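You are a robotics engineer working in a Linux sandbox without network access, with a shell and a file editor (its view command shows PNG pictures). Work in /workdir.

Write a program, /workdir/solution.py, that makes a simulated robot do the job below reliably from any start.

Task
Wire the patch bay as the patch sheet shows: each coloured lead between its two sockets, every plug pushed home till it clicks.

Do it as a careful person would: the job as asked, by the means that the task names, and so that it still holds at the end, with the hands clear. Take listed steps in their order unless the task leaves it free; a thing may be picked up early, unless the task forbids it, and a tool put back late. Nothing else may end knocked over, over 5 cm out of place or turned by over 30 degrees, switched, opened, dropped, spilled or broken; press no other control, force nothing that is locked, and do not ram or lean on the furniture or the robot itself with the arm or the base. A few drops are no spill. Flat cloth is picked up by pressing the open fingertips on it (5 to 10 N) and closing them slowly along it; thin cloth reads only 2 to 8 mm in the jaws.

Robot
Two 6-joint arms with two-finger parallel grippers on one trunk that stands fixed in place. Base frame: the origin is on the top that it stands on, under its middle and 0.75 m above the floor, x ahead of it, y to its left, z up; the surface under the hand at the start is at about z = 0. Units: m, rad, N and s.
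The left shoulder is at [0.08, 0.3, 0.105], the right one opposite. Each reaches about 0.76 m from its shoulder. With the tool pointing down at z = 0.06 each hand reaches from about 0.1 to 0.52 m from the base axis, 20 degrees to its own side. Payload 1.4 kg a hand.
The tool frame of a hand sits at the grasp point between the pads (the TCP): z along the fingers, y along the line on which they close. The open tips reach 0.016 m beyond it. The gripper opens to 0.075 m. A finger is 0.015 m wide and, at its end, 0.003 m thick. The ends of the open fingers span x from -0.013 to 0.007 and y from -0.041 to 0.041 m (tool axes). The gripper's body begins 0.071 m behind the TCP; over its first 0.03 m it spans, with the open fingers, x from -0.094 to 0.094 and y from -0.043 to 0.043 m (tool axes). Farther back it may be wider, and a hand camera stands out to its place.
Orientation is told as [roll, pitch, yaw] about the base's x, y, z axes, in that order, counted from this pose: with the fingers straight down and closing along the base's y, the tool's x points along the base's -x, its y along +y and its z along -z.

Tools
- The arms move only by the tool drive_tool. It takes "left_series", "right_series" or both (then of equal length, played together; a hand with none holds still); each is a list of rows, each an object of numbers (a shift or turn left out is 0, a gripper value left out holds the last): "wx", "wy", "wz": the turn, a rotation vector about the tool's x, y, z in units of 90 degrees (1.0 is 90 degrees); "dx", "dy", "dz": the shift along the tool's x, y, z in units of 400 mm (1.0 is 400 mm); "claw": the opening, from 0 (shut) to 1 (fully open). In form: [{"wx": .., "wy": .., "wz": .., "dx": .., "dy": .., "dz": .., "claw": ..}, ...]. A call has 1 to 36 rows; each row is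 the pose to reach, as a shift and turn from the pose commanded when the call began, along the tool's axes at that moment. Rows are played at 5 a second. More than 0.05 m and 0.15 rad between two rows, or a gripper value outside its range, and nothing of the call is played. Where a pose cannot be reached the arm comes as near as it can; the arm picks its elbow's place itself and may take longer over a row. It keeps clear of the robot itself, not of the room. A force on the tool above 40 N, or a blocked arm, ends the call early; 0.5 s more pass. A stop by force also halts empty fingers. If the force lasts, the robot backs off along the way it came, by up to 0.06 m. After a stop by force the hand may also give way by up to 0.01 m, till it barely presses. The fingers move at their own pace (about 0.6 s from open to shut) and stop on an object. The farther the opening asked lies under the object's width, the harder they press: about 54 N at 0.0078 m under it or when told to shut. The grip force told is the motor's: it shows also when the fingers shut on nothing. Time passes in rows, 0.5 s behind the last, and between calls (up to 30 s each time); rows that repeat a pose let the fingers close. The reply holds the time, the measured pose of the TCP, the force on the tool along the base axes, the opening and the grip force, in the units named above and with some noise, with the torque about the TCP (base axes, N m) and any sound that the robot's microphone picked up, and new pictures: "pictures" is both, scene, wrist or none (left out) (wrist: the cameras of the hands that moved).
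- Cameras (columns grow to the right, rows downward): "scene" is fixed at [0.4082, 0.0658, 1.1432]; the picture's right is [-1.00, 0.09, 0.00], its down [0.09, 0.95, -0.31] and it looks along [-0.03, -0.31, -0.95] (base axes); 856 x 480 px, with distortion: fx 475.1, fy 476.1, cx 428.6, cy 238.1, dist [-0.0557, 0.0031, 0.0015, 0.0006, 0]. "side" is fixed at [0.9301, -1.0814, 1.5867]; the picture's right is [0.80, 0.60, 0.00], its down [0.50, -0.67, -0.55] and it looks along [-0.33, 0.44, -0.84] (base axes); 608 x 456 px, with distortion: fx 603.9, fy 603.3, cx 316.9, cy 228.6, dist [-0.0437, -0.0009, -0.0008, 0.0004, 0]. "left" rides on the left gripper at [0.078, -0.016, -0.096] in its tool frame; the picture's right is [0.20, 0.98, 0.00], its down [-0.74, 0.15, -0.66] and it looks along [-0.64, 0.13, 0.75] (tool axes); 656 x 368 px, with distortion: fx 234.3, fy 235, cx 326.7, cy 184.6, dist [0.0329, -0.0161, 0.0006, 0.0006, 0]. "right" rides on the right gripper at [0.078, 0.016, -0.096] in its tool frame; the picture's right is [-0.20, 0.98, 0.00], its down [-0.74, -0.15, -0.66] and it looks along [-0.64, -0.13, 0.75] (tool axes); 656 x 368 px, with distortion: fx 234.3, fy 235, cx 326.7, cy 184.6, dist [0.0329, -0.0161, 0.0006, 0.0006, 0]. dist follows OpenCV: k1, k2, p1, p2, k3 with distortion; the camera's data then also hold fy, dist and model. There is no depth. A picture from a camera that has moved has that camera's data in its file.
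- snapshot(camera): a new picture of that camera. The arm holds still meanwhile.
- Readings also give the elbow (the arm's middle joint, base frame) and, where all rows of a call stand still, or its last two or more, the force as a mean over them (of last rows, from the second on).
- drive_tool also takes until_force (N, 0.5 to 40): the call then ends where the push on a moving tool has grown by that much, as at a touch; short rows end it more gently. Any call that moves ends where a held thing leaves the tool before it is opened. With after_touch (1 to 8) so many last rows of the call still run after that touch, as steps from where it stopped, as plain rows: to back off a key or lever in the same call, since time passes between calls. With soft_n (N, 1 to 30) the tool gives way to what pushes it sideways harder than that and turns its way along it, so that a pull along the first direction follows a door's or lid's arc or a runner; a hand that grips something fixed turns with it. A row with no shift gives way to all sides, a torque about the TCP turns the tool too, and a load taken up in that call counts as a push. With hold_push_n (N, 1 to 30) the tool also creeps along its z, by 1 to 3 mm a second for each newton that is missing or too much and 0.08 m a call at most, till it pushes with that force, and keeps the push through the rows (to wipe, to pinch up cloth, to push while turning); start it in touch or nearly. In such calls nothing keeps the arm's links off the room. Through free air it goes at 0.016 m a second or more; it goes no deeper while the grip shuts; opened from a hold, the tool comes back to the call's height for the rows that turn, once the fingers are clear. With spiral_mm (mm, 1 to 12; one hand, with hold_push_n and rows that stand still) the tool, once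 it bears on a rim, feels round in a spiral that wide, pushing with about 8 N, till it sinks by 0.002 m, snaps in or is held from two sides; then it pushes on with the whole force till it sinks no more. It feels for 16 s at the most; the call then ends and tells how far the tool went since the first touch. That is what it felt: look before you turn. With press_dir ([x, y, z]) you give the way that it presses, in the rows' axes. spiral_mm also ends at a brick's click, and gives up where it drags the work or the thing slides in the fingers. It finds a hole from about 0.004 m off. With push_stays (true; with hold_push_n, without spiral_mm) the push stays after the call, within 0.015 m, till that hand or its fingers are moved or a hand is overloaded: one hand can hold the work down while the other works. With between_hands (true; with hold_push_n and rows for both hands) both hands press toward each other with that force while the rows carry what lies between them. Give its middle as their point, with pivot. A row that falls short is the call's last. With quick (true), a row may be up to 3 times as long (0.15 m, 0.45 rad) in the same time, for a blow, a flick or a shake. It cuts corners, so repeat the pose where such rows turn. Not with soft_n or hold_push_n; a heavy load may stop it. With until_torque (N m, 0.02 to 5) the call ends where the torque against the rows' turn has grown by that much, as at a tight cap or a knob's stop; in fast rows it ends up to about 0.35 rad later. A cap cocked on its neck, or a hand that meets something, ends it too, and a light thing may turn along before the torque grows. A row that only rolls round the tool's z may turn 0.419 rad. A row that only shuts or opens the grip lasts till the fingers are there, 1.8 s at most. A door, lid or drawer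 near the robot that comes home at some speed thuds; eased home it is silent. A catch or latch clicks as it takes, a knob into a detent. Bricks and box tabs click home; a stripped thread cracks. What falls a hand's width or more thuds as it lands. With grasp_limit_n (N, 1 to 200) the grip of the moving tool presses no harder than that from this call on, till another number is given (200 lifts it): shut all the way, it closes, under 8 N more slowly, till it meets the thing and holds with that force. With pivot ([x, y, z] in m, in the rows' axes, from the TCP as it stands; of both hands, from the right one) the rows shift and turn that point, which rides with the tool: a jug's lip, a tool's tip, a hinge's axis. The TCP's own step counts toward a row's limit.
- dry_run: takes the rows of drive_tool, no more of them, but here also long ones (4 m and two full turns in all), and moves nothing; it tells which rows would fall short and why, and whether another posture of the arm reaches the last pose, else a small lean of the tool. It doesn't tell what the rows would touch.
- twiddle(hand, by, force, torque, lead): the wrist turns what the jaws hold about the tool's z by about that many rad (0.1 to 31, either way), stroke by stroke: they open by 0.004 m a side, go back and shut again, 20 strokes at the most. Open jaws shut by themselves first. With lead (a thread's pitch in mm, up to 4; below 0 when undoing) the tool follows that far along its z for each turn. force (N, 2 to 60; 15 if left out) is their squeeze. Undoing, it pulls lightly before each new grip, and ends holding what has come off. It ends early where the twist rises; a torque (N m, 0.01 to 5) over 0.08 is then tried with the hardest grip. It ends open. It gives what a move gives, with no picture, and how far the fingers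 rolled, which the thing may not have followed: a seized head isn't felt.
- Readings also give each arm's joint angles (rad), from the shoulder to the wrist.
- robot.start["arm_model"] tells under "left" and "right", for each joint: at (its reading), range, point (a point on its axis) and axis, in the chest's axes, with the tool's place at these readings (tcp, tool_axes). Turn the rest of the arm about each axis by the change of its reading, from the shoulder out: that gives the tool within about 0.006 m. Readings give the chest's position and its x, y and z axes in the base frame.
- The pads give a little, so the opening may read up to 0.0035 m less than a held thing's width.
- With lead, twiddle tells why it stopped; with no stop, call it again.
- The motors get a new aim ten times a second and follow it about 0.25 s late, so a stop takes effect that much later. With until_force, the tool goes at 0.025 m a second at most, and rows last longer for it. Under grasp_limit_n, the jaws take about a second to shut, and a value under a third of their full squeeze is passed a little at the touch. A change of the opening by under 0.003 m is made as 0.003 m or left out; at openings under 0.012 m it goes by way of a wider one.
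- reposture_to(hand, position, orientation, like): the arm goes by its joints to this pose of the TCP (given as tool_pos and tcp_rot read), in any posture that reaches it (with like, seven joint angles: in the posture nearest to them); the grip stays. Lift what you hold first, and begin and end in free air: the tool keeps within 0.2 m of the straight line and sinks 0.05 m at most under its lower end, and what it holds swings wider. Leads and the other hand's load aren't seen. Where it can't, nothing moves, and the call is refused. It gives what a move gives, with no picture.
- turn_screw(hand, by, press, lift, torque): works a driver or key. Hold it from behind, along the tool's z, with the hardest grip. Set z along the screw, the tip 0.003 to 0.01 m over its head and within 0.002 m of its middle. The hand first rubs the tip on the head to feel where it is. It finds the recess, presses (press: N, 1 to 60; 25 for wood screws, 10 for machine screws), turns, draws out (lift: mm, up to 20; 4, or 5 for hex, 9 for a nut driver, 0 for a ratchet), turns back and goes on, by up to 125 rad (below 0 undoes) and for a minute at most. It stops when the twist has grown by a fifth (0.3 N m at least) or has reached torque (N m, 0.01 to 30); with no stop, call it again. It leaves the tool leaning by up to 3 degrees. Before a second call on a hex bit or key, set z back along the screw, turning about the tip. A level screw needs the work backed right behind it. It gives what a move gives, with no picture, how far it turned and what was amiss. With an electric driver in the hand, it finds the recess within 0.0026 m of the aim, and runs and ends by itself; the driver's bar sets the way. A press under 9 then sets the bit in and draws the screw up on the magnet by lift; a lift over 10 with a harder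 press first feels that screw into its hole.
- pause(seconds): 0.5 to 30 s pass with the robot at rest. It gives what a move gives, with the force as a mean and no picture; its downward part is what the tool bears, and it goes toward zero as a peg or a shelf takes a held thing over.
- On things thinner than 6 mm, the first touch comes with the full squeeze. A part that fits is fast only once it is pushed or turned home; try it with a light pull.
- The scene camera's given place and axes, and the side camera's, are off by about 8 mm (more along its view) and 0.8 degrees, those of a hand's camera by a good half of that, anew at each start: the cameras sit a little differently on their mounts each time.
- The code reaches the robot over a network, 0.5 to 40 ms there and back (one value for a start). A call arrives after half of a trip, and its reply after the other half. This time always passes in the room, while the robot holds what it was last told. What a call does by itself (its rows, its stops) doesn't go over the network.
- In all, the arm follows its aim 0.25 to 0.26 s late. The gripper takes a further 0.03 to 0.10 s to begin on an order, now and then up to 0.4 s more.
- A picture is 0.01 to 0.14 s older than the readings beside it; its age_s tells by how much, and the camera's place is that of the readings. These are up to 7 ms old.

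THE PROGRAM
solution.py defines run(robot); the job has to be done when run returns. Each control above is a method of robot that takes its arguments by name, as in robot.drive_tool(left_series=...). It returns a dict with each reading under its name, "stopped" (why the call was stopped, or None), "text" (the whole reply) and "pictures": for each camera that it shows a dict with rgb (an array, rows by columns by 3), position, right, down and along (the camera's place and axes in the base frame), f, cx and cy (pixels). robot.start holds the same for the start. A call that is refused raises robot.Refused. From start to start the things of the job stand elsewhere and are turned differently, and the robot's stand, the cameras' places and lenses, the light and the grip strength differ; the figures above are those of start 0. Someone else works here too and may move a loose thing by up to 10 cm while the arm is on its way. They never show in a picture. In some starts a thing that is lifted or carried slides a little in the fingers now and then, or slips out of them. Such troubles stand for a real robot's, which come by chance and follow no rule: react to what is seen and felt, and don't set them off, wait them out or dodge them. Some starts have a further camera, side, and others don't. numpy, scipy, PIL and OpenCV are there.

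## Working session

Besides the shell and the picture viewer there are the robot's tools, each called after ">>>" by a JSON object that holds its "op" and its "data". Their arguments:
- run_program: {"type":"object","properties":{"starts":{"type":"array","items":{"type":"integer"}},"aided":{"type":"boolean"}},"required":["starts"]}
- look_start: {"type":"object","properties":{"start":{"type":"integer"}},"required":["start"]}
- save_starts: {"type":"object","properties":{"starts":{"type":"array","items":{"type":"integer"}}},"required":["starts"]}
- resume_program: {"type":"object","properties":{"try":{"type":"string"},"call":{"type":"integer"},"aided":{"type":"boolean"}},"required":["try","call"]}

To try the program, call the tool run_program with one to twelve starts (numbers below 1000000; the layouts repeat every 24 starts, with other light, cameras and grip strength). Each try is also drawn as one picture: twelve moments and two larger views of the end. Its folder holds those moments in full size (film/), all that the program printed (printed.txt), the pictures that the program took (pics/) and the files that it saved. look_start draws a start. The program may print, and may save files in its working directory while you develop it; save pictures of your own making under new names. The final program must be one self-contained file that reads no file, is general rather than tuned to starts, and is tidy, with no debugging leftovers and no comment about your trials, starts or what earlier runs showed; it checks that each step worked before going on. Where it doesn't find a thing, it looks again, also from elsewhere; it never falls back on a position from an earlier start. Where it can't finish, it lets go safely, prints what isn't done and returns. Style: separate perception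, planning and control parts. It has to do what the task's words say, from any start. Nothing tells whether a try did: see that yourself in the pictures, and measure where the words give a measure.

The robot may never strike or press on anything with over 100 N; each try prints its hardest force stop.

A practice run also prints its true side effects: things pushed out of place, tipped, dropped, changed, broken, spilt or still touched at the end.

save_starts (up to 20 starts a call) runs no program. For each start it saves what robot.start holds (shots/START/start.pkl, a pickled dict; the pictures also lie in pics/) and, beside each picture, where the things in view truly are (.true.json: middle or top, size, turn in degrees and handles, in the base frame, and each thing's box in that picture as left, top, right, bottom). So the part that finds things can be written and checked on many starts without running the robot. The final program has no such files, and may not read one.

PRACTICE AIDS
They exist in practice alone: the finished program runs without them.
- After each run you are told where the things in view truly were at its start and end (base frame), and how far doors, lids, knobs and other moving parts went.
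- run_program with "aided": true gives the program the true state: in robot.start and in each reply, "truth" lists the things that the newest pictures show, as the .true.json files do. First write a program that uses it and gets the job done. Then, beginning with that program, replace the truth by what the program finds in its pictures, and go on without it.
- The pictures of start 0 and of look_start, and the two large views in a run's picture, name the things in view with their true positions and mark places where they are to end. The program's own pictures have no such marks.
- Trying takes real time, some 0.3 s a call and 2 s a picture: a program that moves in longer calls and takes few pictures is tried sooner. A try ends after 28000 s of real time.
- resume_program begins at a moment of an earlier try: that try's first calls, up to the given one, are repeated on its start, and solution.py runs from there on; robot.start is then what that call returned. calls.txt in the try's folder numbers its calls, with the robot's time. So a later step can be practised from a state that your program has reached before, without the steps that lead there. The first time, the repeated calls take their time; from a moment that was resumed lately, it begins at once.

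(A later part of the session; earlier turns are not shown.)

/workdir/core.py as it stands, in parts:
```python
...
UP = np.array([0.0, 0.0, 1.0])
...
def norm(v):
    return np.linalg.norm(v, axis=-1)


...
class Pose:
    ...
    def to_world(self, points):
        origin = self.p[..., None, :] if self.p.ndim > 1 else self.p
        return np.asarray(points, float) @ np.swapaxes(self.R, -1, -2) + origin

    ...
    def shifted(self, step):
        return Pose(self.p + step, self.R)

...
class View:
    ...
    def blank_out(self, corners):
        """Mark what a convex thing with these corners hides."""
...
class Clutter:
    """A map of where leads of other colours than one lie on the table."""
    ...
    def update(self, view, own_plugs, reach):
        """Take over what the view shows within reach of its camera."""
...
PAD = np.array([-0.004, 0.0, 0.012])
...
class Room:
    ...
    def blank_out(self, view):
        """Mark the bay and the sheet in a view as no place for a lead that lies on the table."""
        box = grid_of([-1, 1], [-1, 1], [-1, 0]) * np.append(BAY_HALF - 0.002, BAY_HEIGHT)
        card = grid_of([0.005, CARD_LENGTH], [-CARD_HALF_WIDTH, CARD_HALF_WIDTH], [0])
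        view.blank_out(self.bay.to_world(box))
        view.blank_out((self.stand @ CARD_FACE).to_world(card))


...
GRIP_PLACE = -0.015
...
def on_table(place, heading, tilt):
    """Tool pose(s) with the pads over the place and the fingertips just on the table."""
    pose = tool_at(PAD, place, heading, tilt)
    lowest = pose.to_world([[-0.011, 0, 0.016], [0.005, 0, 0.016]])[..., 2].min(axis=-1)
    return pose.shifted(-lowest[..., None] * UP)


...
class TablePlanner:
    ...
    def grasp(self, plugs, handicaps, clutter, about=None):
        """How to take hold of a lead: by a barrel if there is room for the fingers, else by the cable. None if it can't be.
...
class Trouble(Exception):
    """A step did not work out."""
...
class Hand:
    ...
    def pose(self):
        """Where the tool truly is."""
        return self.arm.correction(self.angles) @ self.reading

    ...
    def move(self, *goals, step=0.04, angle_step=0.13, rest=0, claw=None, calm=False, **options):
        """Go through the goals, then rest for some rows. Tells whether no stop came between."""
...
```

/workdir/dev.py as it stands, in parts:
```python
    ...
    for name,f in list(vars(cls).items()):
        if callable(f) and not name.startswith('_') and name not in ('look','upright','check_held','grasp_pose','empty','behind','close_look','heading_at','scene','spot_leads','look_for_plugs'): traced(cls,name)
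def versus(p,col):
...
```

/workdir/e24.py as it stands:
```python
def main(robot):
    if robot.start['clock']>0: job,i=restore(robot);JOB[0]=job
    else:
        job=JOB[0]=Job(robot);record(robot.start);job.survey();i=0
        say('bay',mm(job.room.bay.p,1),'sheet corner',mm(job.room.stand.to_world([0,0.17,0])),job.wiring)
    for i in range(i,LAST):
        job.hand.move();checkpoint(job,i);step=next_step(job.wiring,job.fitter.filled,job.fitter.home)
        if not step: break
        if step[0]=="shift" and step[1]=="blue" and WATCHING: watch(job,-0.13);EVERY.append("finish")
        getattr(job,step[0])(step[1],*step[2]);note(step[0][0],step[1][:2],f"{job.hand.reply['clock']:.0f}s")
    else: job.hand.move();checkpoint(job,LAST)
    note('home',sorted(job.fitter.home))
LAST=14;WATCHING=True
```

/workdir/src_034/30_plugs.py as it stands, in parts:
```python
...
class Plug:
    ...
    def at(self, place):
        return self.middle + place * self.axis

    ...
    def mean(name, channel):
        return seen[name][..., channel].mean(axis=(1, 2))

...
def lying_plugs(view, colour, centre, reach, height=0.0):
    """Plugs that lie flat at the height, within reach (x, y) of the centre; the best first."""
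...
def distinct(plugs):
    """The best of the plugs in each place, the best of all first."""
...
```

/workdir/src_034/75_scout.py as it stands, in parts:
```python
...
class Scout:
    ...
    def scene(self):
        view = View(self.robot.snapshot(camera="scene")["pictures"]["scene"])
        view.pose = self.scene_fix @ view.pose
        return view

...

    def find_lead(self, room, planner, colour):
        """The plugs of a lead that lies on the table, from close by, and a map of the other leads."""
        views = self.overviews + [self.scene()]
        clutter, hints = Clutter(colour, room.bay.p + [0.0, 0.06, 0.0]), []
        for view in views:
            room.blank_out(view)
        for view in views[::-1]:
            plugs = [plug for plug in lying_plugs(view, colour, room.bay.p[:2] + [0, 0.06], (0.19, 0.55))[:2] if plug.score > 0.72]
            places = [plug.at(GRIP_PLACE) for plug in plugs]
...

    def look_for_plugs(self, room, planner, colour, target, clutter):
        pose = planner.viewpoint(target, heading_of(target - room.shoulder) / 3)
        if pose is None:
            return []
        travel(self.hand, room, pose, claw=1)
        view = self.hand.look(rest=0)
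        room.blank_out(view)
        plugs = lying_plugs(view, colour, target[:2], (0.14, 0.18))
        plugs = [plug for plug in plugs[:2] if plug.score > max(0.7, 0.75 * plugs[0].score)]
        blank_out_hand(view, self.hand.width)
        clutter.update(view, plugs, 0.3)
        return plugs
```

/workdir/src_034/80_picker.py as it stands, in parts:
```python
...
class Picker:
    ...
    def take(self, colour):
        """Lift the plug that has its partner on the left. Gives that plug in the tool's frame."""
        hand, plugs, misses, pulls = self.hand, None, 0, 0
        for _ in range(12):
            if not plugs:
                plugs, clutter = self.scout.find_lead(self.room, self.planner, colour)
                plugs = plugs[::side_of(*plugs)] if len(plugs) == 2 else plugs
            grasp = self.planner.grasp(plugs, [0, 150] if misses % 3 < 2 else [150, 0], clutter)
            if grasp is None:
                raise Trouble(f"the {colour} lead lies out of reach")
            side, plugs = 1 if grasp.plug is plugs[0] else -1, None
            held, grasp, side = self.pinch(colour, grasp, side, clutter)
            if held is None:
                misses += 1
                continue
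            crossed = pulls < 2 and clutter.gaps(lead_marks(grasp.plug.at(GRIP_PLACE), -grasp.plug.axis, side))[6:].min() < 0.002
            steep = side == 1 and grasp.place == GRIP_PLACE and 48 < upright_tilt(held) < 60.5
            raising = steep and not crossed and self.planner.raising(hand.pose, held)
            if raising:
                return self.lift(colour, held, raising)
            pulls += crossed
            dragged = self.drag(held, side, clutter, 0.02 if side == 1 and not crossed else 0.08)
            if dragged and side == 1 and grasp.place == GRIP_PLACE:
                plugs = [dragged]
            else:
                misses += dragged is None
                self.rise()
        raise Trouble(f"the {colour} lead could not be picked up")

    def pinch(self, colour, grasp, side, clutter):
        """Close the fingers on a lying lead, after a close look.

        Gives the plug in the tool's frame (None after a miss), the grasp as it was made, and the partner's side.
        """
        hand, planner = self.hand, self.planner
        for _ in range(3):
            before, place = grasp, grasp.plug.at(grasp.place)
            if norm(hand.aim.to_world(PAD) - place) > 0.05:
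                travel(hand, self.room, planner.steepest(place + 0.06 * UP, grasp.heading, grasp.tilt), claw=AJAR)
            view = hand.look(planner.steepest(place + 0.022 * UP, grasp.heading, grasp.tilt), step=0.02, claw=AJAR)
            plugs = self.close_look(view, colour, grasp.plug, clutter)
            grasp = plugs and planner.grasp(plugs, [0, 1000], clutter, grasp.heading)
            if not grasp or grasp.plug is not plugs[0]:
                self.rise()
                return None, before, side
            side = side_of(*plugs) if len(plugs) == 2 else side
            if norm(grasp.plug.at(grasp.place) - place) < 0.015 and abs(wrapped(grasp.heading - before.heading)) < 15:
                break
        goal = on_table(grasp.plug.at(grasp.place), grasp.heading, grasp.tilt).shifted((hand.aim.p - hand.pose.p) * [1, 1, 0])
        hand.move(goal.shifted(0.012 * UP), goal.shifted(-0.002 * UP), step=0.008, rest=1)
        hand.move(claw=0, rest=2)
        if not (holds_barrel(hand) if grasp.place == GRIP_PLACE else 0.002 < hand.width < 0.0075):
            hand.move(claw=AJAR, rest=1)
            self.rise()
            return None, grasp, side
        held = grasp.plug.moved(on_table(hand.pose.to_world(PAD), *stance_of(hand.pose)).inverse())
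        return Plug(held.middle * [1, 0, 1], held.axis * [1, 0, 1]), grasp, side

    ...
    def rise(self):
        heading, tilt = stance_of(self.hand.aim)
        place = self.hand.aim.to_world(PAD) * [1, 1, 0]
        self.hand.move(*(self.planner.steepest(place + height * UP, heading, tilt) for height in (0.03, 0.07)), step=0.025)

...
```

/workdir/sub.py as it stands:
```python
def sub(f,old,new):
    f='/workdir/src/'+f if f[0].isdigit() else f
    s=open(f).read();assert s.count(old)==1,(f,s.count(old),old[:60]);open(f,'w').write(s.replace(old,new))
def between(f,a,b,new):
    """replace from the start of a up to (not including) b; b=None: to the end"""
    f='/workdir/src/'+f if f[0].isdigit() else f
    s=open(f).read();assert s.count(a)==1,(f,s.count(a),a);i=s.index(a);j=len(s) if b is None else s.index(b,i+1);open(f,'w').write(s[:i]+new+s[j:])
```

```bash
cd /workdir; cat src/30_plugs* src/32_clutter*
```

```text
# =============================================================================
# Perception: plugs
# =============================================================================

# Places along a plug, counted from its middle toward its tip, and its radii.
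BOOT_END, BOOT, SHOULDER, COLLAR, SHAFT, TIP = -0.0385, -0.0345, -0.0277, 0.0026, 0.0086, 0.0385
RINGS = (0.0231, 0.0291)
BARREL_RADIUS, SHAFT_RADIUS = 0.0072, 0.0032
PLUG_SPACING = 0.048

# Hue as an angle in the plane (log red/green, log green/blue), its spread, and the least chroma.
HUES = {"yellow": (80, 20, 0.5), "orange": (47, 17, 0.7), "purple": (-56, 25, 0.3), "blue": (-132, 25, 0.3), "white": None}


class Plug:
    """A plug's middle and the direction of its tip, or a stack of them."""

    def __init__(self, middle, axis, score=0.0):
        self.middle, self.axis, self.score = np.asarray(middle, float), unit(axis), score
        self.doubt = 0.0

    @staticmethod
    def through(point, place, axis):
        """The plug whose given place along it lies at the point."""
        return Plug(point - place * unit(axis), axis)

    def at(self, place):
        return self.middle + place * self.axis

    @property
    def tip(self):
        return self.at(TIP)

    @property
    def lean(self):
        return np.degrees(np.arccos(np.clip(-self.axis[..., 2], -1, 1)))

    def gaps(self, points, start=BOOT_END):
        """How far points are from the plug's axis between the given place and its tip."""
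        along = np.clip((points - self.middle) @ self.axis, start, TIP)
        return norm(points - self.at(along[..., None]))

    def moved(self, pose):
        return Plug(pose.to_world(self.middle), self.axis @ pose.R.T, self.score)


def colour_match(logs, colour):
    """From 0 to 1, how well logarithms of (red, green, blue) fit the colour's name."""
    u, v = logs[..., 0] - logs[..., 1], logs[..., 1] - logs[..., 2]
    chroma = np.hypot(u, v)
    if not HUES.get(colour):
        lit = ramp(logs[..., 1], 3.0, 4.2) if colour == "white" else 1.0
        return lit * ramp(np.hypot(u - 0.04, v - 0.04), 0.45, 0.22)
    hue, spread, least = HUES[colour]
    off = (np.degrees(np.arctan2(v, u)) - hue + 180) % 360 - 180
    return ramp(chroma, 0.5 * least, 1.3 * least) * ramp(abs(off), 1.2 * spread, 0.6 * spread)


def channels_of(view, colour):
    """Brightness, two chroma channels and the match with the colour, as one image."""
    if colour not in view.channels:
        logs = cv2.GaussianBlur(view.logs, (0, 0), 0.8)
        image = np.dstack([cv2.GaussianBlur(view.grey, (0, 0), 0.5), logs[..., 0] - logs[..., 1],
                           logs[..., 1] - logs[..., 2], colour_match(logs, colour)])
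        view.channels[colour] = image.astype(np.float32)
    return view.channels[colour]


def probe_table():
    """Groups of points on a plug as a camera sees it.

    A point is (along, aside, toward the camera) in metres, then (along, aside) in steps of about a pixel.
    """
    def front(place, radius, angle, step=0):
        return place, radius * np.sin(angle), radius * np.cos(angle), step, 0

    def flanks(places, radius):
        return [[(place, side * radius, 0, 0, side * step) for place in places for side in (-1, 1)] for step in (-1, 1)]

    def across(place, radius, angles):
        return [[front(place, radius, angle, step) for angle in angles] for step in (-1, 1)]

    barrel = np.linspace(SHOULDER + 0.004, COLLAR - 0.003, 4)
    return {
        "skin": [[front(place, BARREL_RADIUS, angle) for place in barrel] for angle in (-0.6, 0, 0.6)],
        "barrel flanks": flanks(barrel, BARREL_RADIUS),
        "collar flanks": flanks([(COLLAR + SHAFT) / 2], BARREL_RADIUS),
        "shaft flanks": flanks([0.014, 0.020, 0.0263], SHAFT_RADIUS),
        "boot flanks": flanks([-0.033], 0.004),
        "shoulder": across(SHOULDER, BARREL_RADIUS, (-0.4, 0, 0.4)),
        "collar": across(COLLAR, BARREL_RADIUS, (-0.6, 0, 0.6)),
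        "collar end": across(SHAFT, BARREL_RADIUS, (-0.9, 0.9)),
        "boot": [[front(-0.034, 0.004, angle) for angle in (-0.3, 0.3)]],
        "cable": [[front(place, 0.0025, 0) for place in (-0.043, -0.049)]],
        "rings": [[front(place + shift, SHAFT_RADIUS, angle) for place in RINGS for angle in (-0.4, 0.4)]
                  for shift in (-0.0024, 0, 0.0024)],
        "beside": [[(place, side * 0.011, 0, 0, side) for place in barrel[1:3] for side in (-1, 1)]],
    }


PROBES = {name: np.array(points, float) for name, points in probe_table().items()}


def plug_evidence(view, colour, plugs, blur=0.0, shaft=1.0):
    """From about 0 to 1 for each of the plugs: how well the view shows it. A blur forgives that much error."""
    eye = view.pose.p - plugs.middle
    aside = unit(np.cross(plugs.axis, eye))
    axes = np.stack([plugs.axis, aside, np.cross(aside, plugs.axis)], 1)
    pixel = norm(eye) / view.focal[0]
    step = np.maximum(pixel, blur)
    table = np.concatenate([points.reshape(-1, 5) for points in PROBES.values()])
    own = table[:, :3] + step[:, None, None] * np.pad(table[:, 3:], ((0, 0), (0, 1)))
    values = view.sample(channels_of(view, colour), plugs.middle[:, None] + own @ axes)
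    ends = np.cumsum([points[..., 0].size for points in PROBES.values()])[:-1]
    seen = {name: part.reshape((len(step),) + points.shape[:2] + (4,))
            for (name, points), part in zip(PROBES.items(), np.split(values, ends, axis=1))}

    def soft(x, scale=0.35):
        return x / (abs(x) + scale)

    def edge(name):
        jump = seen[name][:, 0] - seen[name][:, 1]
        return soft(norm(jump[..., :3] * [1, 0.7, 0.7])).mean(axis=1)

    def mean(name, channel):
        return seen[name][..., channel].mean(axis=(1, 2))

    skin, rings = seen["skin"], seen["rings"][..., 0]
    tint = mean("skin", 3)
    rough = soft(norm(np.diff(skin[..., :3], axis=2)), 0.6).mean(axis=(1, 2))
    shoulder = soft(np.diff(seen["shoulder"][..., 0], axis=1)).mean(axis=(1, 2))
    boot = soft(skin[:, 1, :, 0].mean(axis=1) - mean("boot", 0))
    ring = soft(np.minimum(rings[:, 0], rings[:, 2]) - rings[:, 1], 0.2).mean(axis=1)
    score = (2.5 * edge("barrel flanks") + 0.7 * edge("collar flanks") + 0.4 * edge("boot flanks") + shoulder + 0.7 * boot
             + edge("collar") + 0.6 * edge("collar end") - 2.0 * rough + 2.0 * tint + 0.5 * mean("cable", 3)
             + shaft * (1.2 * edge("shaft flanks") + 1.5 * ring * ramp(step, 0.0016, 0.0008)))
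    if HUES.get(colour):
        score -= 0.7 * mean("beside", 3) + 0.7 * seen["collar"][:, 1, :, 3].mean(axis=1)
    inside = (skin[..., 0] > 0).all(axis=(1, 2))
    return inside * score * (0.4 + 0.6 * ramp(tint, 0.0, 0.4)) / (6.0 + 1.2 * shaft)


def best_plug(judge, build, seeds, spread, rounds=7, starts=4, count=150):
    """Climb from the best seeds to the parameters whose plug the judge likes most.

    build makes plugs of parameters; judge(plugs, blur) scores them; spread is how far apart the seeds are.
    """
    random = np.random.default_rng(0)
    scores = np.concatenate([judge(build(seeds[i:i + 2000]), 0.002) for i in range(0, len(seeds), 2000)])
    chosen = []
    for index in np.argsort(-scores)[:200]:
        if len(chosen) < starts and all(np.abs((seeds[index] - other) / spread).max() > 2 for other in chosen):
            chosen.append(seeds[index])
    found = []
    for centre in chosen:
        shape = np.diag(np.square(spread))
        for blur in np.geomspace(0.0015, 0.0002, rounds):
            tries = np.vstack([centre, random.multivariate_normal(centre, shape, count)])
            elite = tries[np.argsort(-judge(build(tries), blur))[:count // 8]]
            shape = 0.25 * shape + 0.9 * np.cov(elite.T)
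            centre = elite[:count // 20].mean(axis=0)
        plugs = build(centre[None])
        found.append(Plug(plugs.middle[0], plugs.axis[0], float(judge(plugs, 0.0)[0])))
    return sorted(found, key=lambda plug: -plug.score)


def judge_in(views, colour, shaft=1.0):
    return lambda plugs, blur: np.mean([plug_evidence(view, colour, plugs, blur, shaft) for view in views], axis=0) - plugs.doubt


def grid_of(*axes):
    return np.stack(np.meshgrid(*axes, indexing="ij"), -1).reshape(-1, len(axes))


def lying_plugs(view, colour, centre, reach, height=0.0):
    """Plugs that lie flat at the height, within reach (x, y) of the centre; the best first."""
    cell = 0.004
    places = grid_of(*[np.arange(at - half, at + half, cell) for at, half in zip(centre, reach)])
    points = np.column_stack([places, np.full(len(places), height + BARREL_RADIUS)])
    blob = np.mean([view.sample(channels_of(view, colour), points + shift)
                    for shift in 0.003 * np.array([[1, 0, 0], [-1, 0, 0], [0, 1, 0], [0, -1, 0]])], axis=0)
    likely = blob[:, 3] * view.sample(view.open, points) * (1 if HUES[colour] else ramp(blob[:, 0], 3.5, 5.6))
    chosen = np.argsort(-likely)[:600]
    chosen = chosen[likely[chosen] > 0.15]
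    if not len(chosen):
        return []
    seeds = np.array([[x, y, angle] for x, y in places[chosen] for angle in np.radians(np.arange(0, 360, 15))])

    def build(x):
        axis = np.column_stack([np.cos(x[:, 2]), np.sin(x[:, 2]), np.zeros(len(x))])
        return Plug.through(np.column_stack([x[:, :2], np.full(len(x), height + BARREL_RADIUS)]), (SHOULDER + COLLAR) / 2, axis)
    judge, spread = judge_in([view], colour), np.array([0.003, 0.003, 0.15])
    plugs = distinct(best_plug(judge, build, seeds, spread))
    flips = [np.append(plug.at(-0.011)[:2], np.arctan2(-plug.axis[1], -plug.axis[0])) for plug in plugs[:3]]
    return distinct(plugs + [best_plug(judge, build, flip[None], spread)[0] for flip in flips])


def distinct(plugs):
    """The best of the plugs in each place, the best of all first."""
    kept = []
    for plug in sorted(plugs, key=lambda plug: -plug.score):
        if all(norm(plug.at(-0.013) - other.at(-0.013)) > 0.012 for other in kept):
            kept.append(plug)
    return kept


def held_plug(views, colour, guess, spread):
    """The plug in the jaws, in the tool's frame, from views in which it sat the same way."""
    def build(x):
        pitch = np.arctan2(guess.axis[0], guess.axis[2]) + x[:, 3]
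        axis = np.column_stack([np.sin(pitch), x[:, 4], np.cos(pitch)])
        facing = np.column_stack([np.cos(pitch), np.zeros(len(x)), -np.sin(pitch)])
        plugs = Plug(guess.middle * [1, 0, 1] + x[:, :1] * axis + x[:, 1:2] * facing + x[:, 2:3] * [0, 1, 0], axis)
        plugs.doubt = 0.008 * np.sum(np.square(x / doubt), axis=1)
        return plugs

    def judge(plugs, blur):
        return np.mean([plug_evidence(view, colour, plugs.moved(view.tool), blur) for view in views], axis=0) - plugs.doubt
    colour = colour if HUES[colour] else "grey"
    doubt = np.array([3 * spread, spread, 0.002, 15 * spread, 0.03])
    seeds = np.random.default_rng(0).normal(size=(1200, 5)) * doubt
    return best_plug(judge, build, seeds, np.array([0.002, 0.002, 0.001, 0.04, 0.02]), rounds=10, starts=2)[0]


def standing_plugs(views, colour, near, reach, holes):
    """Plugs that stand on the bay, or loosely in one of the holes, within reach of a point; the best first."""
    def build(x):
        plugs = Plug.through(near * [1, 1, 0] + x[:, :3] + BAY_HEIGHT * UP, TIP, np.column_stack([x[:, 3:], -np.ones(len(x))]))
        in_hole = norm(plugs.tip[:, None, :2] - holes[:, :2]).min(axis=1, initial=1.0) < 0.005
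        plugs.doubt = 0.02 * np.square((x[:, 2] - np.where(in_hole, np.clip(x[:, 2], -0.01, 0.0), 0.0)) / 0.002)
        return plugs
    count = int(np.clip(2500 * (reach / 0.01) ** 2, 2000, 24000))
    seeds = np.random.default_rng(0).uniform([-reach, -reach, -0.002, -0.5, -0.5], [reach, reach, 0.002, 0.5, 0.5], (count, 5))
    sunk = [np.append((hole - near)[:2], [-0.009, *lean]) for hole in holes if norm((hole - near)[:2]) < 1.4 * reach
            for lean in grid_of([-0.1, 0.0, 0.1], [-0.1, 0.0, 0.1])]
    seeds = np.vstack([seeds, *sunk])
    return distinct(best_plug(judge_in(views, colour), build, seeds, np.array([0.004, 0.004, 0.002, 0.08, 0.08]), rounds=10))


def seated_plug(views, colour, hole):
    """The plug that sits in a socket, loosely or all the way home."""
    def build(x):
        plugs = Plug.through(hole + x[:, :3] * [1, 1, 0], SHAFT + abs(x[:, 2:3]), np.column_stack([x[:, 3:], -np.ones(len(x))]))
        wobble = np.interp(abs(x[:, 2]), [0.012, 0.018], [0.03, 0.12])
        plugs.doubt = 0.02 * (np.square(norm(x[:, :2]) / 0.002) + np.square(norm(x[:, 3:]) / wobble) + np.maximum(abs(x[:, 2]) / 0.022, 1) ** 8 - 1)
        return plugs
    seeds = np.random.default_rng(0).uniform([-0.002, -0.002, 0, -0.12, -0.12], [0.002, 0.002, 0.022, 0.12, 0.12], (900, 5))
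    return best_plug(judge_in(views, colour, 0.0), build, seeds, np.array([0.001, 0.001, 0.003, 0.04, 0.04]), starts=2)[0]


class Clutter:
    """A map of where leads of other colours than one lie on the table."""

    CELL = 0.002

    def __init__(self, colour, centre):
        self.colours = [other for other in HUES if other != colour]
        self.grid = plane_grid(0.22, 0.58, self.CELL) + centre * [1, 1, 0] + 0.004 * UP
        self.taken = np.zeros(self.grid.shape[:2], bool)
        self.distances = np.ones(self.grid.shape[:2], np.float32)

    def update(self, view, own_plugs, reach):
        """Take over what the view shows within reach of its camera."""
        pixels = view.project(self.grid)
        shown = (sample_image(view.open, pixels) > 0.99) & (norm(self.grid - view.pose.p) < reach)
        logs = cv2.GaussianBlur(sample_image(view.logs, pixels), (0, 0), 0.5)

        def standing_out(image):
            image = np.where(shown, image, 9.0).astype(np.float32)
            return cv2.morphologyEx(image, cv2.MORPH_TOPHAT, cv2.getStructuringElement(cv2.MORPH_ELLIPSE, (11, 11)))
        bright = ramp(standing_out(logs.max(axis=-1)), 0.3, 0.7)
        not_metal = np.all([np.ones_like(shown)] + [plug.gaps(self.grid, COLLAR) > 0.009 for plug in own_plugs], axis=0)
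        matches = [colour_match(logs, colour) * bright * (True if HUES[colour] else not_metal) for colour in self.colours]
        self.taken = np.where(shown, np.max(matches, axis=0) > 0.45, self.taken)
        count, labels, stats, _ = cv2.connectedComponentsWithStats(self.taken.astype(np.uint8))
        self.taken &= stats[labels, cv2.CC_STAT_AREA] >= 12
        self.distances = cv2.distanceTransform((~self.taken).astype(np.uint8), cv2.DIST_L2, 3) * self.CELL

    def gaps(self, points):
        """How far points on the table are from the nearest of these leads."""
        cells = np.round((points - self.grid[0, 0])[..., :2] / self.CELL).astype(int)
        cells = np.clip(cells, 0, np.array(self.taken.shape) - 1)
        return self.distances[cells[..., 0], cells[..., 1]]
```

```bash
cd /workdir; cat src/20_bay*; for f in sub.py tr.py pv.py lv.py ev.py zp.py t31.py; do echo "== $f"; cat $f; done; ls runs | tail -20; ls runs/034* | head -30
```

```text
# =============================================================================
# Perception: the bay
# =============================================================================

BAY_HEIGHT = 0.045
BAY_HALF = np.array([0.050, 0.1335])
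SOCKETS = np.array([[(row - 0.5) * 0.038, (column - 2.5) * 0.043, 0.0]
                    for row in range(2) for column in range(6)])


def plate_look(points):
    """Rough brightness of the bay's top at points in its own frame, without the lettering."""
    x, y = points[..., 0], points[..., 1]
    look = np.where(x < -0.0325, 1.25, np.where((x > 0.033) & (x < 0.048), 0.3, 1.0))
    radius = norm(points[..., None, :] - SOCKETS).min(axis=-1)
    look = look * np.interp(radius * 1000, [3.2, 3.6, 4.4, 4.8, 8.7, 9.3], [0, 0.9, 0.9, 0, 0, 1])
    return np.where((abs(x) < BAY_HALF[0]) & (abs(y) < BAY_HALF[1]), look, 0.0).astype(np.float32)


def local_contrast(image, valid, fine, coarse):
    """Band-pass with its amplitude evened out, so that shade and glare count little."""
    def blur(values, sigma):
        return cv2.GaussianBlur(values * valid, (0, 0), sigma) / (cv2.GaussianBlur(valid, (0, 0), sigma) + 1e-3)
    band = blur(image, fine) - blur(image, coarse)
    return band / np.sqrt(blur(band * band, coarse) + 0.005) * valid


def find_plate(view, guess, reach, turns_deg):
    """The bay's pose as this view has it, searched for round a guess, and how well it matches."""
    cell = 0.0015
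    half = BAY_HALF + 0.012
    look = plate_look(plane_grid(*half, cell))
    look = local_contrast(look, np.ones_like(look), 1.0, 5.0)
    grid = plane_grid(*(half + reach), cell)
    best = (-1.0, guess)
    for angle in np.radians(turns_deg):
        pose = Pose(guess.p, turn([0, 0, angle]) @ guess.R)
        pixels = view.project(pose.to_world(grid))
        seen = local_contrast(sample_image(view.grey, pixels), np.floor(sample_image(view.open, pixels) + 1e-3), 1.0, 5.0)
        score, cells = peak_of(cv2.matchTemplate(seen, look, cv2.TM_CCORR) / np.sum(look * look))
        if score > best[0]:
            best = (score, Pose(pose.to_world(np.append(cells * cell, 0)), pose.R))
    return best[1], best[0]


def spot_sockets(view, bay, reach, which=range(len(SOCKETS))):
    """Numbers and pixels of the empty sockets that show within reach of where they are expected."""
    cell, half = 0.0004, 0.0116
    look = cv2.GaussianBlur(plate_look(plane_grid(half, half, cell) + SOCKETS[2]), (0, 0), 1.3)
    grid = plane_grid(half + reach, half + reach, cell)
    numbers, pixels = [], []
    for number in which:
        patch = view.sample(view.grey, bay.to_world(grid + SOCKETS[number]))
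        score, cells = peak_of(cv2.matchTemplate(patch, look, cv2.TM_CCOEFF_NORMED))
        place = SOCKETS[number] + np.append(cells * cell, 0)
        disc = bay.to_world(plane_grid(0.009, 0.009, 0.003) + place)
        if score > 0.6 and np.abs(cells).max() * cell < reach - cell and view.sample(view.open, disc).min() > 0.9:
            numbers.append(number)
            pixels.append(view.project(bay.to_world(place)))
    return np.array(numbers, int), np.array(pixels).reshape(-1, 2)


def fit_camera(view, points, pixels, slack, turn_slack):
    """The camera pose near the view's own that brings the points to the pixels, and their errors."""
    scale = np.repeat([slack, turn_slack], 3)

    def errors(step):
        return view.project(points, view.pose.nudged(step * scale)) - pixels
    step = least_squares(lambda s: np.append(errors(s) / 0.3, s), np.zeros(6), loss="soft_l1").x
    return view.pose.nudged(step * scale), norm(errors(step))


def survey_sockets(view, bay):
    """Numbers and pixels of the sockets in a view whose pose may be off by centimetres."""
    seen, score = find_plate(view, bay, 0.04, [-3, 0, 3])
    told = view.pose
    view.pose = bay @ seen.inverse() @ told
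    for reach in (0.008, 0.004, 0.002):
        numbers, pixels = spot_sockets(view, bay, reach)
        if len(numbers) < 4:
            break
        view.pose, errors = fit_camera(view, bay.to_world(SOCKETS[numbers]), pixels, 0.01, 0.05)
        numbers, pixels = numbers[errors < 0.6], pixels[errors < 0.6]
    view.pose = told
    return (numbers, pixels) if score > 0.2 and len(numbers) >= 5 else None


def fix_view(view, bay, empty):
    """Correct the pose of a hand camera, and of its tool, by the empty sockets. Gives those that were seen."""
    reckoned, seen = view.pose, ([], [])
    for reach in (0.007, 0.003):
        numbers, pixels = spot_sockets(view, bay, reach, empty)
        view.pose = reckoned
        while len(numbers):
            pose, errors = fit_camera(view, bay.to_world(SOCKETS[numbers]), pixels, 0.002, 0.005)
            if errors.max() < 0.9 and (len(numbers) > 1 or norm(pose.p - reckoned.p) < 0.0025):
                view.pose, seen = pose, (numbers, pixels)
                break
            numbers, pixels = np.delete(numbers, errors.argmax()), np.delete(pixels, errors.argmax(), axis=0)
    view.tool = view.pose @ reckoned.inverse() @ view.tool
    return seen


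== sub.py
def sub(f,old,new):
    f='/workdir/src/'+f if f[0].isdigit() else f
    s=open(f).read();assert s.count(old)==1,(f,s.count(old),old[:60]);open(f,'w').write(s.replace(old,new))
def between(f,a,b,new):
    """replace from the start of a up to (not including) b; b=None: to the end"""
    f='/workdir/src/'+f if f[0].isdigit() else f
    s=open(f).read();assert s.count(a)==1,(f,s.count(a),a);i=s.index(a);j=len(s) if b is None else s.index(b,i+1);open(f,'w').write(s[:i]+new+s[j:])
== tr.py
import sys,re
t=open('/workdir/runs/'+sys.argv[1]+'/trace.txt').read().split('\n');a,b=int(sys.argv[2]),int(sys.argv[3]);keep=sys.argv[4] if len(sys.argv)>4 else '.'
n=0
for l in t:
    m=re.match(r'(\d+) ',l)
    if m: n=int(m[1])
    if a<=n<=b and not l.startswith('##') and 'snapshot' not in l and re.search(keep,l):
        l=re.sub(r'right hand out of reach.*?can: row \d+ ','',l);l=re.sub(r' +',' ',l).replace('[ ','[').replace('(1 is at the shoulder)','');l=re.sub(r' t=\d+','',l)
        print(l[:210])
== pv.py
# pv.py run:call,call,... [run:call,...]  -> v/a.png, wrist pictures turned upright and brightened
from zp import *
ims=[];lab=[];crop='full' not in sys.argv
for a in sys.argv[1:]:
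    if ':' not in a: continue
    d,ks=a.split(':');L=load(d)
    for k in map(int,ks.split(',')):
        r=L[k];cam='right' if 'right' in r['pictures'] else list(r['pictures'])[0]
        im=pic(r,cam)['rgb'][...,::-1]
        if cam=='right':
            im=im[::-1,::-1]
            if crop: im=im[40:,150:550]
        ims.append((255*(im/255.)**0.6).astype(np.uint8));lab.append(f'{d[9:]}:{k}')
cv2.imwrite('v/a.png',mont(ims,min(len(ims),4 if crop else 2),1,lab))
== lv.py
# lv.py run from to [step] [zoom] : left-camera snapshots
from zp import *
L=load(sys.argv[1]);ks=[k for k in sorted(L) if int(sys.argv[2])<=k<=int(sys.argv[3]) and 'left' in L[k]['pictures']]
ks=ks[::int(sys.argv[4]) if len(sys.argv)>4 else 1][:12];ims=[];z=float(sys.argv[5]) if len(sys.argv)>5 else 1.5
for k in ks:
    im=pic(L[k],'left')['rgb'][::-1,::-1,::-1][30:300,330:590];ims.append(cv2.resize((255*(im/255.)**0.55).astype(np.uint8),None,fx=z,fy=z,interpolation=cv2.INTER_CUBIC))
cv2.imwrite('v/a.png',mont(ims,min(4,len(ims)),1,[f"{k} {L[k]['tag'].split('.')[-1]}" for k in ks]))
== ev.py
# ev.py run : moments when a plug that sat in a socket changed height / left
from zp import *
for run in sys.argv[1:]:
    L=load(run);by=-0.2405 if int(run.split('start')[1])%24==8 else -0.2905;H=SOCKETS+[0.29,by,0];state={};last=0;out=[]
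    for k in sorted(L):
        r=L[k]
        if not(r.get('truth') and r['pictures']): continue
        for col in COLS:
            P=[np.array(t['centre']) for t in r['truth'] if t['name']==col+' jack plug']
            if len(P)<2: continue
            now={}
            for c in P:
                d=norm((H-c)[:,:2]);n=d.argmin()
                if d[n]<0.005 and c[2]<0.078: now[int(n)]=c[2]
            for n,(z,k0) in state.get(col,{}).items():
                if (n not in now or now[n]>z+0.003) and not (n not in now and 'align' in r['tag'] and col==r.get('colour',col) and r['filled'].get(n) is None):
                    out.append(f"{col}{n} z={z*1000:.0f}->{now.get(n,0)*1000:.0f} {k0}..{k} {r['tag'][-22:]}")
            state[col]={n:(z,k) for n,z in now.items()}
    print(run,*out,sep='\n  ')
== zp.py
import sys,pickle
from tl import *
from mont import mont
def load(d):
    L={}
    with open(f'/workdir/runs/{d}/log.pkl','rb') as f:
        while True:
            try: r=pickle.load(f)
            except EOFError: break
            L[r['call']]=r
    return L
def pic(r,cam='right'):
    p=dict(r['pictures'][cam]);p['rgb']=cv2.imdecode(p['rgb'],1);return p
def armof(L,k,arm0=None):
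    arm=arm0 or Arm(L[0],'right');arm.offsets,arm.mount,arm.shift=L[k]['cal'];return arm
def wview(L,k,arm=None):
    arm=armof(L,k,arm);r=L[k];v=View(pic(r));v.told=v.pose;v.angles=np.array(r['right_joint angles'])[JOINTS]
    v.pose=arm.true_camera(v.angles,v.told);v.tool=v.reckoned=arm.correction(v.angles)@Pose(r['right_tool_pos'],Rotation.from_euler('xyz',r['right_tcp_rot']).as_matrix()@FINGERS_DOWN);return v
def draw(v,P,im,s=1):
    for p in P:
        eye=v.pose.p-p.middle;n=unit(np.cross(p.axis,eye))
        for a,b,r in ((SHOULDER,SHAFT,BARREL_RADIUS),(SHAFT,TIP,SHAFT_RADIUS)):
            q=v.project(np.array([p.at(a)+r*n,p.at(b)+r*n,p.at(b)-r*n,p.at(a)-r*n]));cv2.polylines(im,[np.round(((q+0.5)*s-0.5)*16).astype(np.int32)],True,(0,255,0),1,cv2.LINE_AA,4)
== t31.py
from zp import *
import glob,core
class U(pickle.Unpickler):
    def persistent_load(s,k): return None if k in('robot','reply') else getattr(core,k[1:])
def jobof(run,i=0): return U(open(sorted(glob.glob(f'/workdir/runs/{run}/ck_*'))[i],'rb')).load()[0]
if __name__=='__main__':
  for run in ('030_start0',):
    job=jobof(run);F=job.fitter;room=job.room;arm=job.hand.arm
    for n,taken in ((0,[1,2]),(1,[2]),(2,[1,3]),(3,[4]),(4,[3]),(5,[4]),(6,[0]),(7,[0,1]),(9,[2]),(10,[3]),(11,[4])):
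        h=best_heading(room,room.holes[n],taken);t=55 if n<6 else 45;p=tool_at(PAD,room.holes[n]+0.032*UP,h,t);o=room.holes[n]*[1,1,0]
        place=o-0.036*ahead(h);z=p.to_world(CORNER)[2]
        P=[stance_near(arm,room,CORNER,place+zz*UP,h,s) for zz,s in ((z+0.004,t),(z+0.03,min(t,50)),(0.275,42))]+[stance_near(arm,room,PAD,o-0.01*ahead(h)+0.23*UP,h,30.0),stance_near(arm,room,PAD,o-0.036*ahead(h)+0.22*UP,h,40.0)]
        print(n,h,*['%.0f/%.0f c%.0f t%.0f|'%(*stance_of(q),(q.to_world(CORNER)-o)@ahead(h)*1e3,(q.to_world(FINGERTIP)-o)@ahead(h)*1e3) for q in P],arm.reaches(tool_at(FINGERTIP,o+0.14*UP,h,15.),0.03),'%.0f'%(room.clearance(tool_at(FINGERTIP,o+0.09*UP,h,15.))*1e3))
028_start0
029_start0
029_start10
029_start6
029_start8
030_start0
030_start14
030_start6
030_start9
031_start1
031_start2
031_start3
031_start4
032_start2
033_start2
034_start10
034_start5
034_start7
034_start8
035_start7
runs/034_start10:
calls.txt
ck_0013_22.1_0.3007_0.0078.pkl
ck_0062_96.4_0.2747_-0.3294.pkl
ck_0116_176.7_0.2699_-0.2887.pkl
ck_0172_266.5_0.2509_-0.2173.pkl
ck_0227_357.0_0.2514_-0.1738.pkl
ck_0281_442.4_0.2483_-0.1327.pkl
ck_0296_463.2_0.2088_-0.1813.pkl
ck_0325_504.9_0.2063_-0.1403.pkl
ck_0354_545.9_0.1967_-0.2464.pkl
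ck_0407_598.7_0.2017_-0.2777.pkl
ck_0452_638.0_0.2101_-0.3487.pkl
film
film.png
log.pkl
pics
printed.txt
solution.py
trace.txt

runs/034_start5:
calls.txt
ck_0011_18.0_0.2900_0.0189.pkl
ck_0076_117.8_0.2707_-0.3288.pkl
ck_0125_197.5_0.2699_-0.2819.pkl
film
film.png
log.pkl
pics
```

```bash
cd /workdir; cat > m4.py <<'EOF'
from sub import *
between('75_scout.py','    def find_lead(','    def look_for_plugs(','''    def find_lead(self, room, planner, colour, hints=()):
        """The plugs of a lead that lies on the table, from close by, and a map of the other leads."""
        clutter, places = self.spot_lead(room, colour)
        targets = [*hints, *places] + [room.bay.p * [1, 1, 0] + [x, y, 0] for x, y in self.TABLE_LOOKS]
        found, looked = [], []
        while targets and not (len(found) > 1 and found[0].score > 0.82 and found[1].score > 0.8):
            target = targets.pop(0)
            if any(norm(target - place) < 0.035 for place in looked):
                continue
            looked.append(target)
            plugs = self.look_for_plugs(room, planner, colour, target, clutter)
            found = distinct(found + plugs, 0.022)
            targets = [plug.at(GRIP_PLACE) for plug in plugs] + targets
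            if found and found[0].score > 0.82:
                place, aside = found[0].at(GRIP_PLACE), np.cross(found[0].axis, UP)
                targets = [plug.at(GRIP_PLACE) for plug in found[1::-1]] + [place + 0.1 * aside, place - 0.1 * aside]
        if not found or found[0].score < 0.82:
            raise Trouble(f"the {colour} lead was not found on the table")
        return [plug for plug in found[:2] if plug.score > 0.75 * found[0].score], clutter

    def spot_lead(self, room, colour):
        """A map of the other leads, and where the scene camera shows or has shown plugs of this one."""
        views = [self.scene()] + self.overviews[::-1]
        clutter, hints = Clutter(colour, room.bay.p + [0.0, 0.06, 0.0]), []
        for view in views:
            room.blank_out(view)
            plugs = [plug for plug in lying_plugs(view, colour, room.bay.p[:2] + [0, 0.06], (0.19, 0.55))[:2] if plug.score > 0.72]
            places = [plug.at(GRIP_PLACE) for plug in plugs]
            if view is views[0]:
                clutter.update(view, plugs, 3.0)
            if len(plugs) == 2 and norm(places[0] - places[1]) < 0.12 and plugs[1].score > 0.8:
                return clutter, [np.mean(places, axis=0)] + hints
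            hints += places
        return clutter, hints

''')
sub('30_plugs.py','def distinct(plugs):','def distinct(plugs, apart=0.012):')
sub('30_plugs.py','other.at(-0.013)) > 0.012 for','other.at(-0.013)) > apart for')
sub('80_picker.py','hand, plugs, misses, pulls = self.hand, None, 0, 0','hand, plugs, hints, misses, pulls = self.hand, None, [], 0, 0')
sub('80_picker.py','self.scout.find_lead(self.room, self.planner, colour)','self.scout.find_lead(self.room, self.planner, colour, hints)')
sub('80_picker.py','''                misses += dragged is None
                self.rise()
''','''                misses += dragged is None
                hints = [hand.pose.to_world(PAD) * [1, 1, 0]]
                self.rise()
''')
sub('80_picker.py','''        goal = on_table(grasp.plug.at(grasp.place), grasp.heading, grasp.tilt).shifted((hand.aim.p - hand.pose.p) * [1, 1, 0])
        hand.move(goal.shifted(0.012 * UP), goal.shifted(-0.002 * UP), step=0.008, rest=1)
''','''        goal = on_table(grasp.plug.at(grasp.place), grasp.heading, grasp.tilt)
        aim = goal.shifted(np.clip(hand.aim.p - hand.pose.p, -0.003, 0.003) * [1, 1, 0])
        hand.move(aim.shifted(0.012 * UP), aim.shifted(-0.002 * UP), step=0.008, rest=1)
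        error = (goal.to_world(PAD) - hand.pose.to_world(PAD)) * [1, 1, 0]
        if norm(error) > 0.005:
            hand.move(hand.aim.shifted(0.006 * UP + np.clip(error, -0.012, 0.012)), hand.aim.shifted(np.clip(error, -0.012, 0.012)), rest=1)
''')
EOF
python3 m4.py; sed -i 's/LAST=14;WATCHING=True/LAST=5;WATCHING=False/' e24.py; sed -i "s/'spot_leads'/'spot_lead'/" dev.py; python3 build.py dev.py e24.py
```

```text
undefined: []
```

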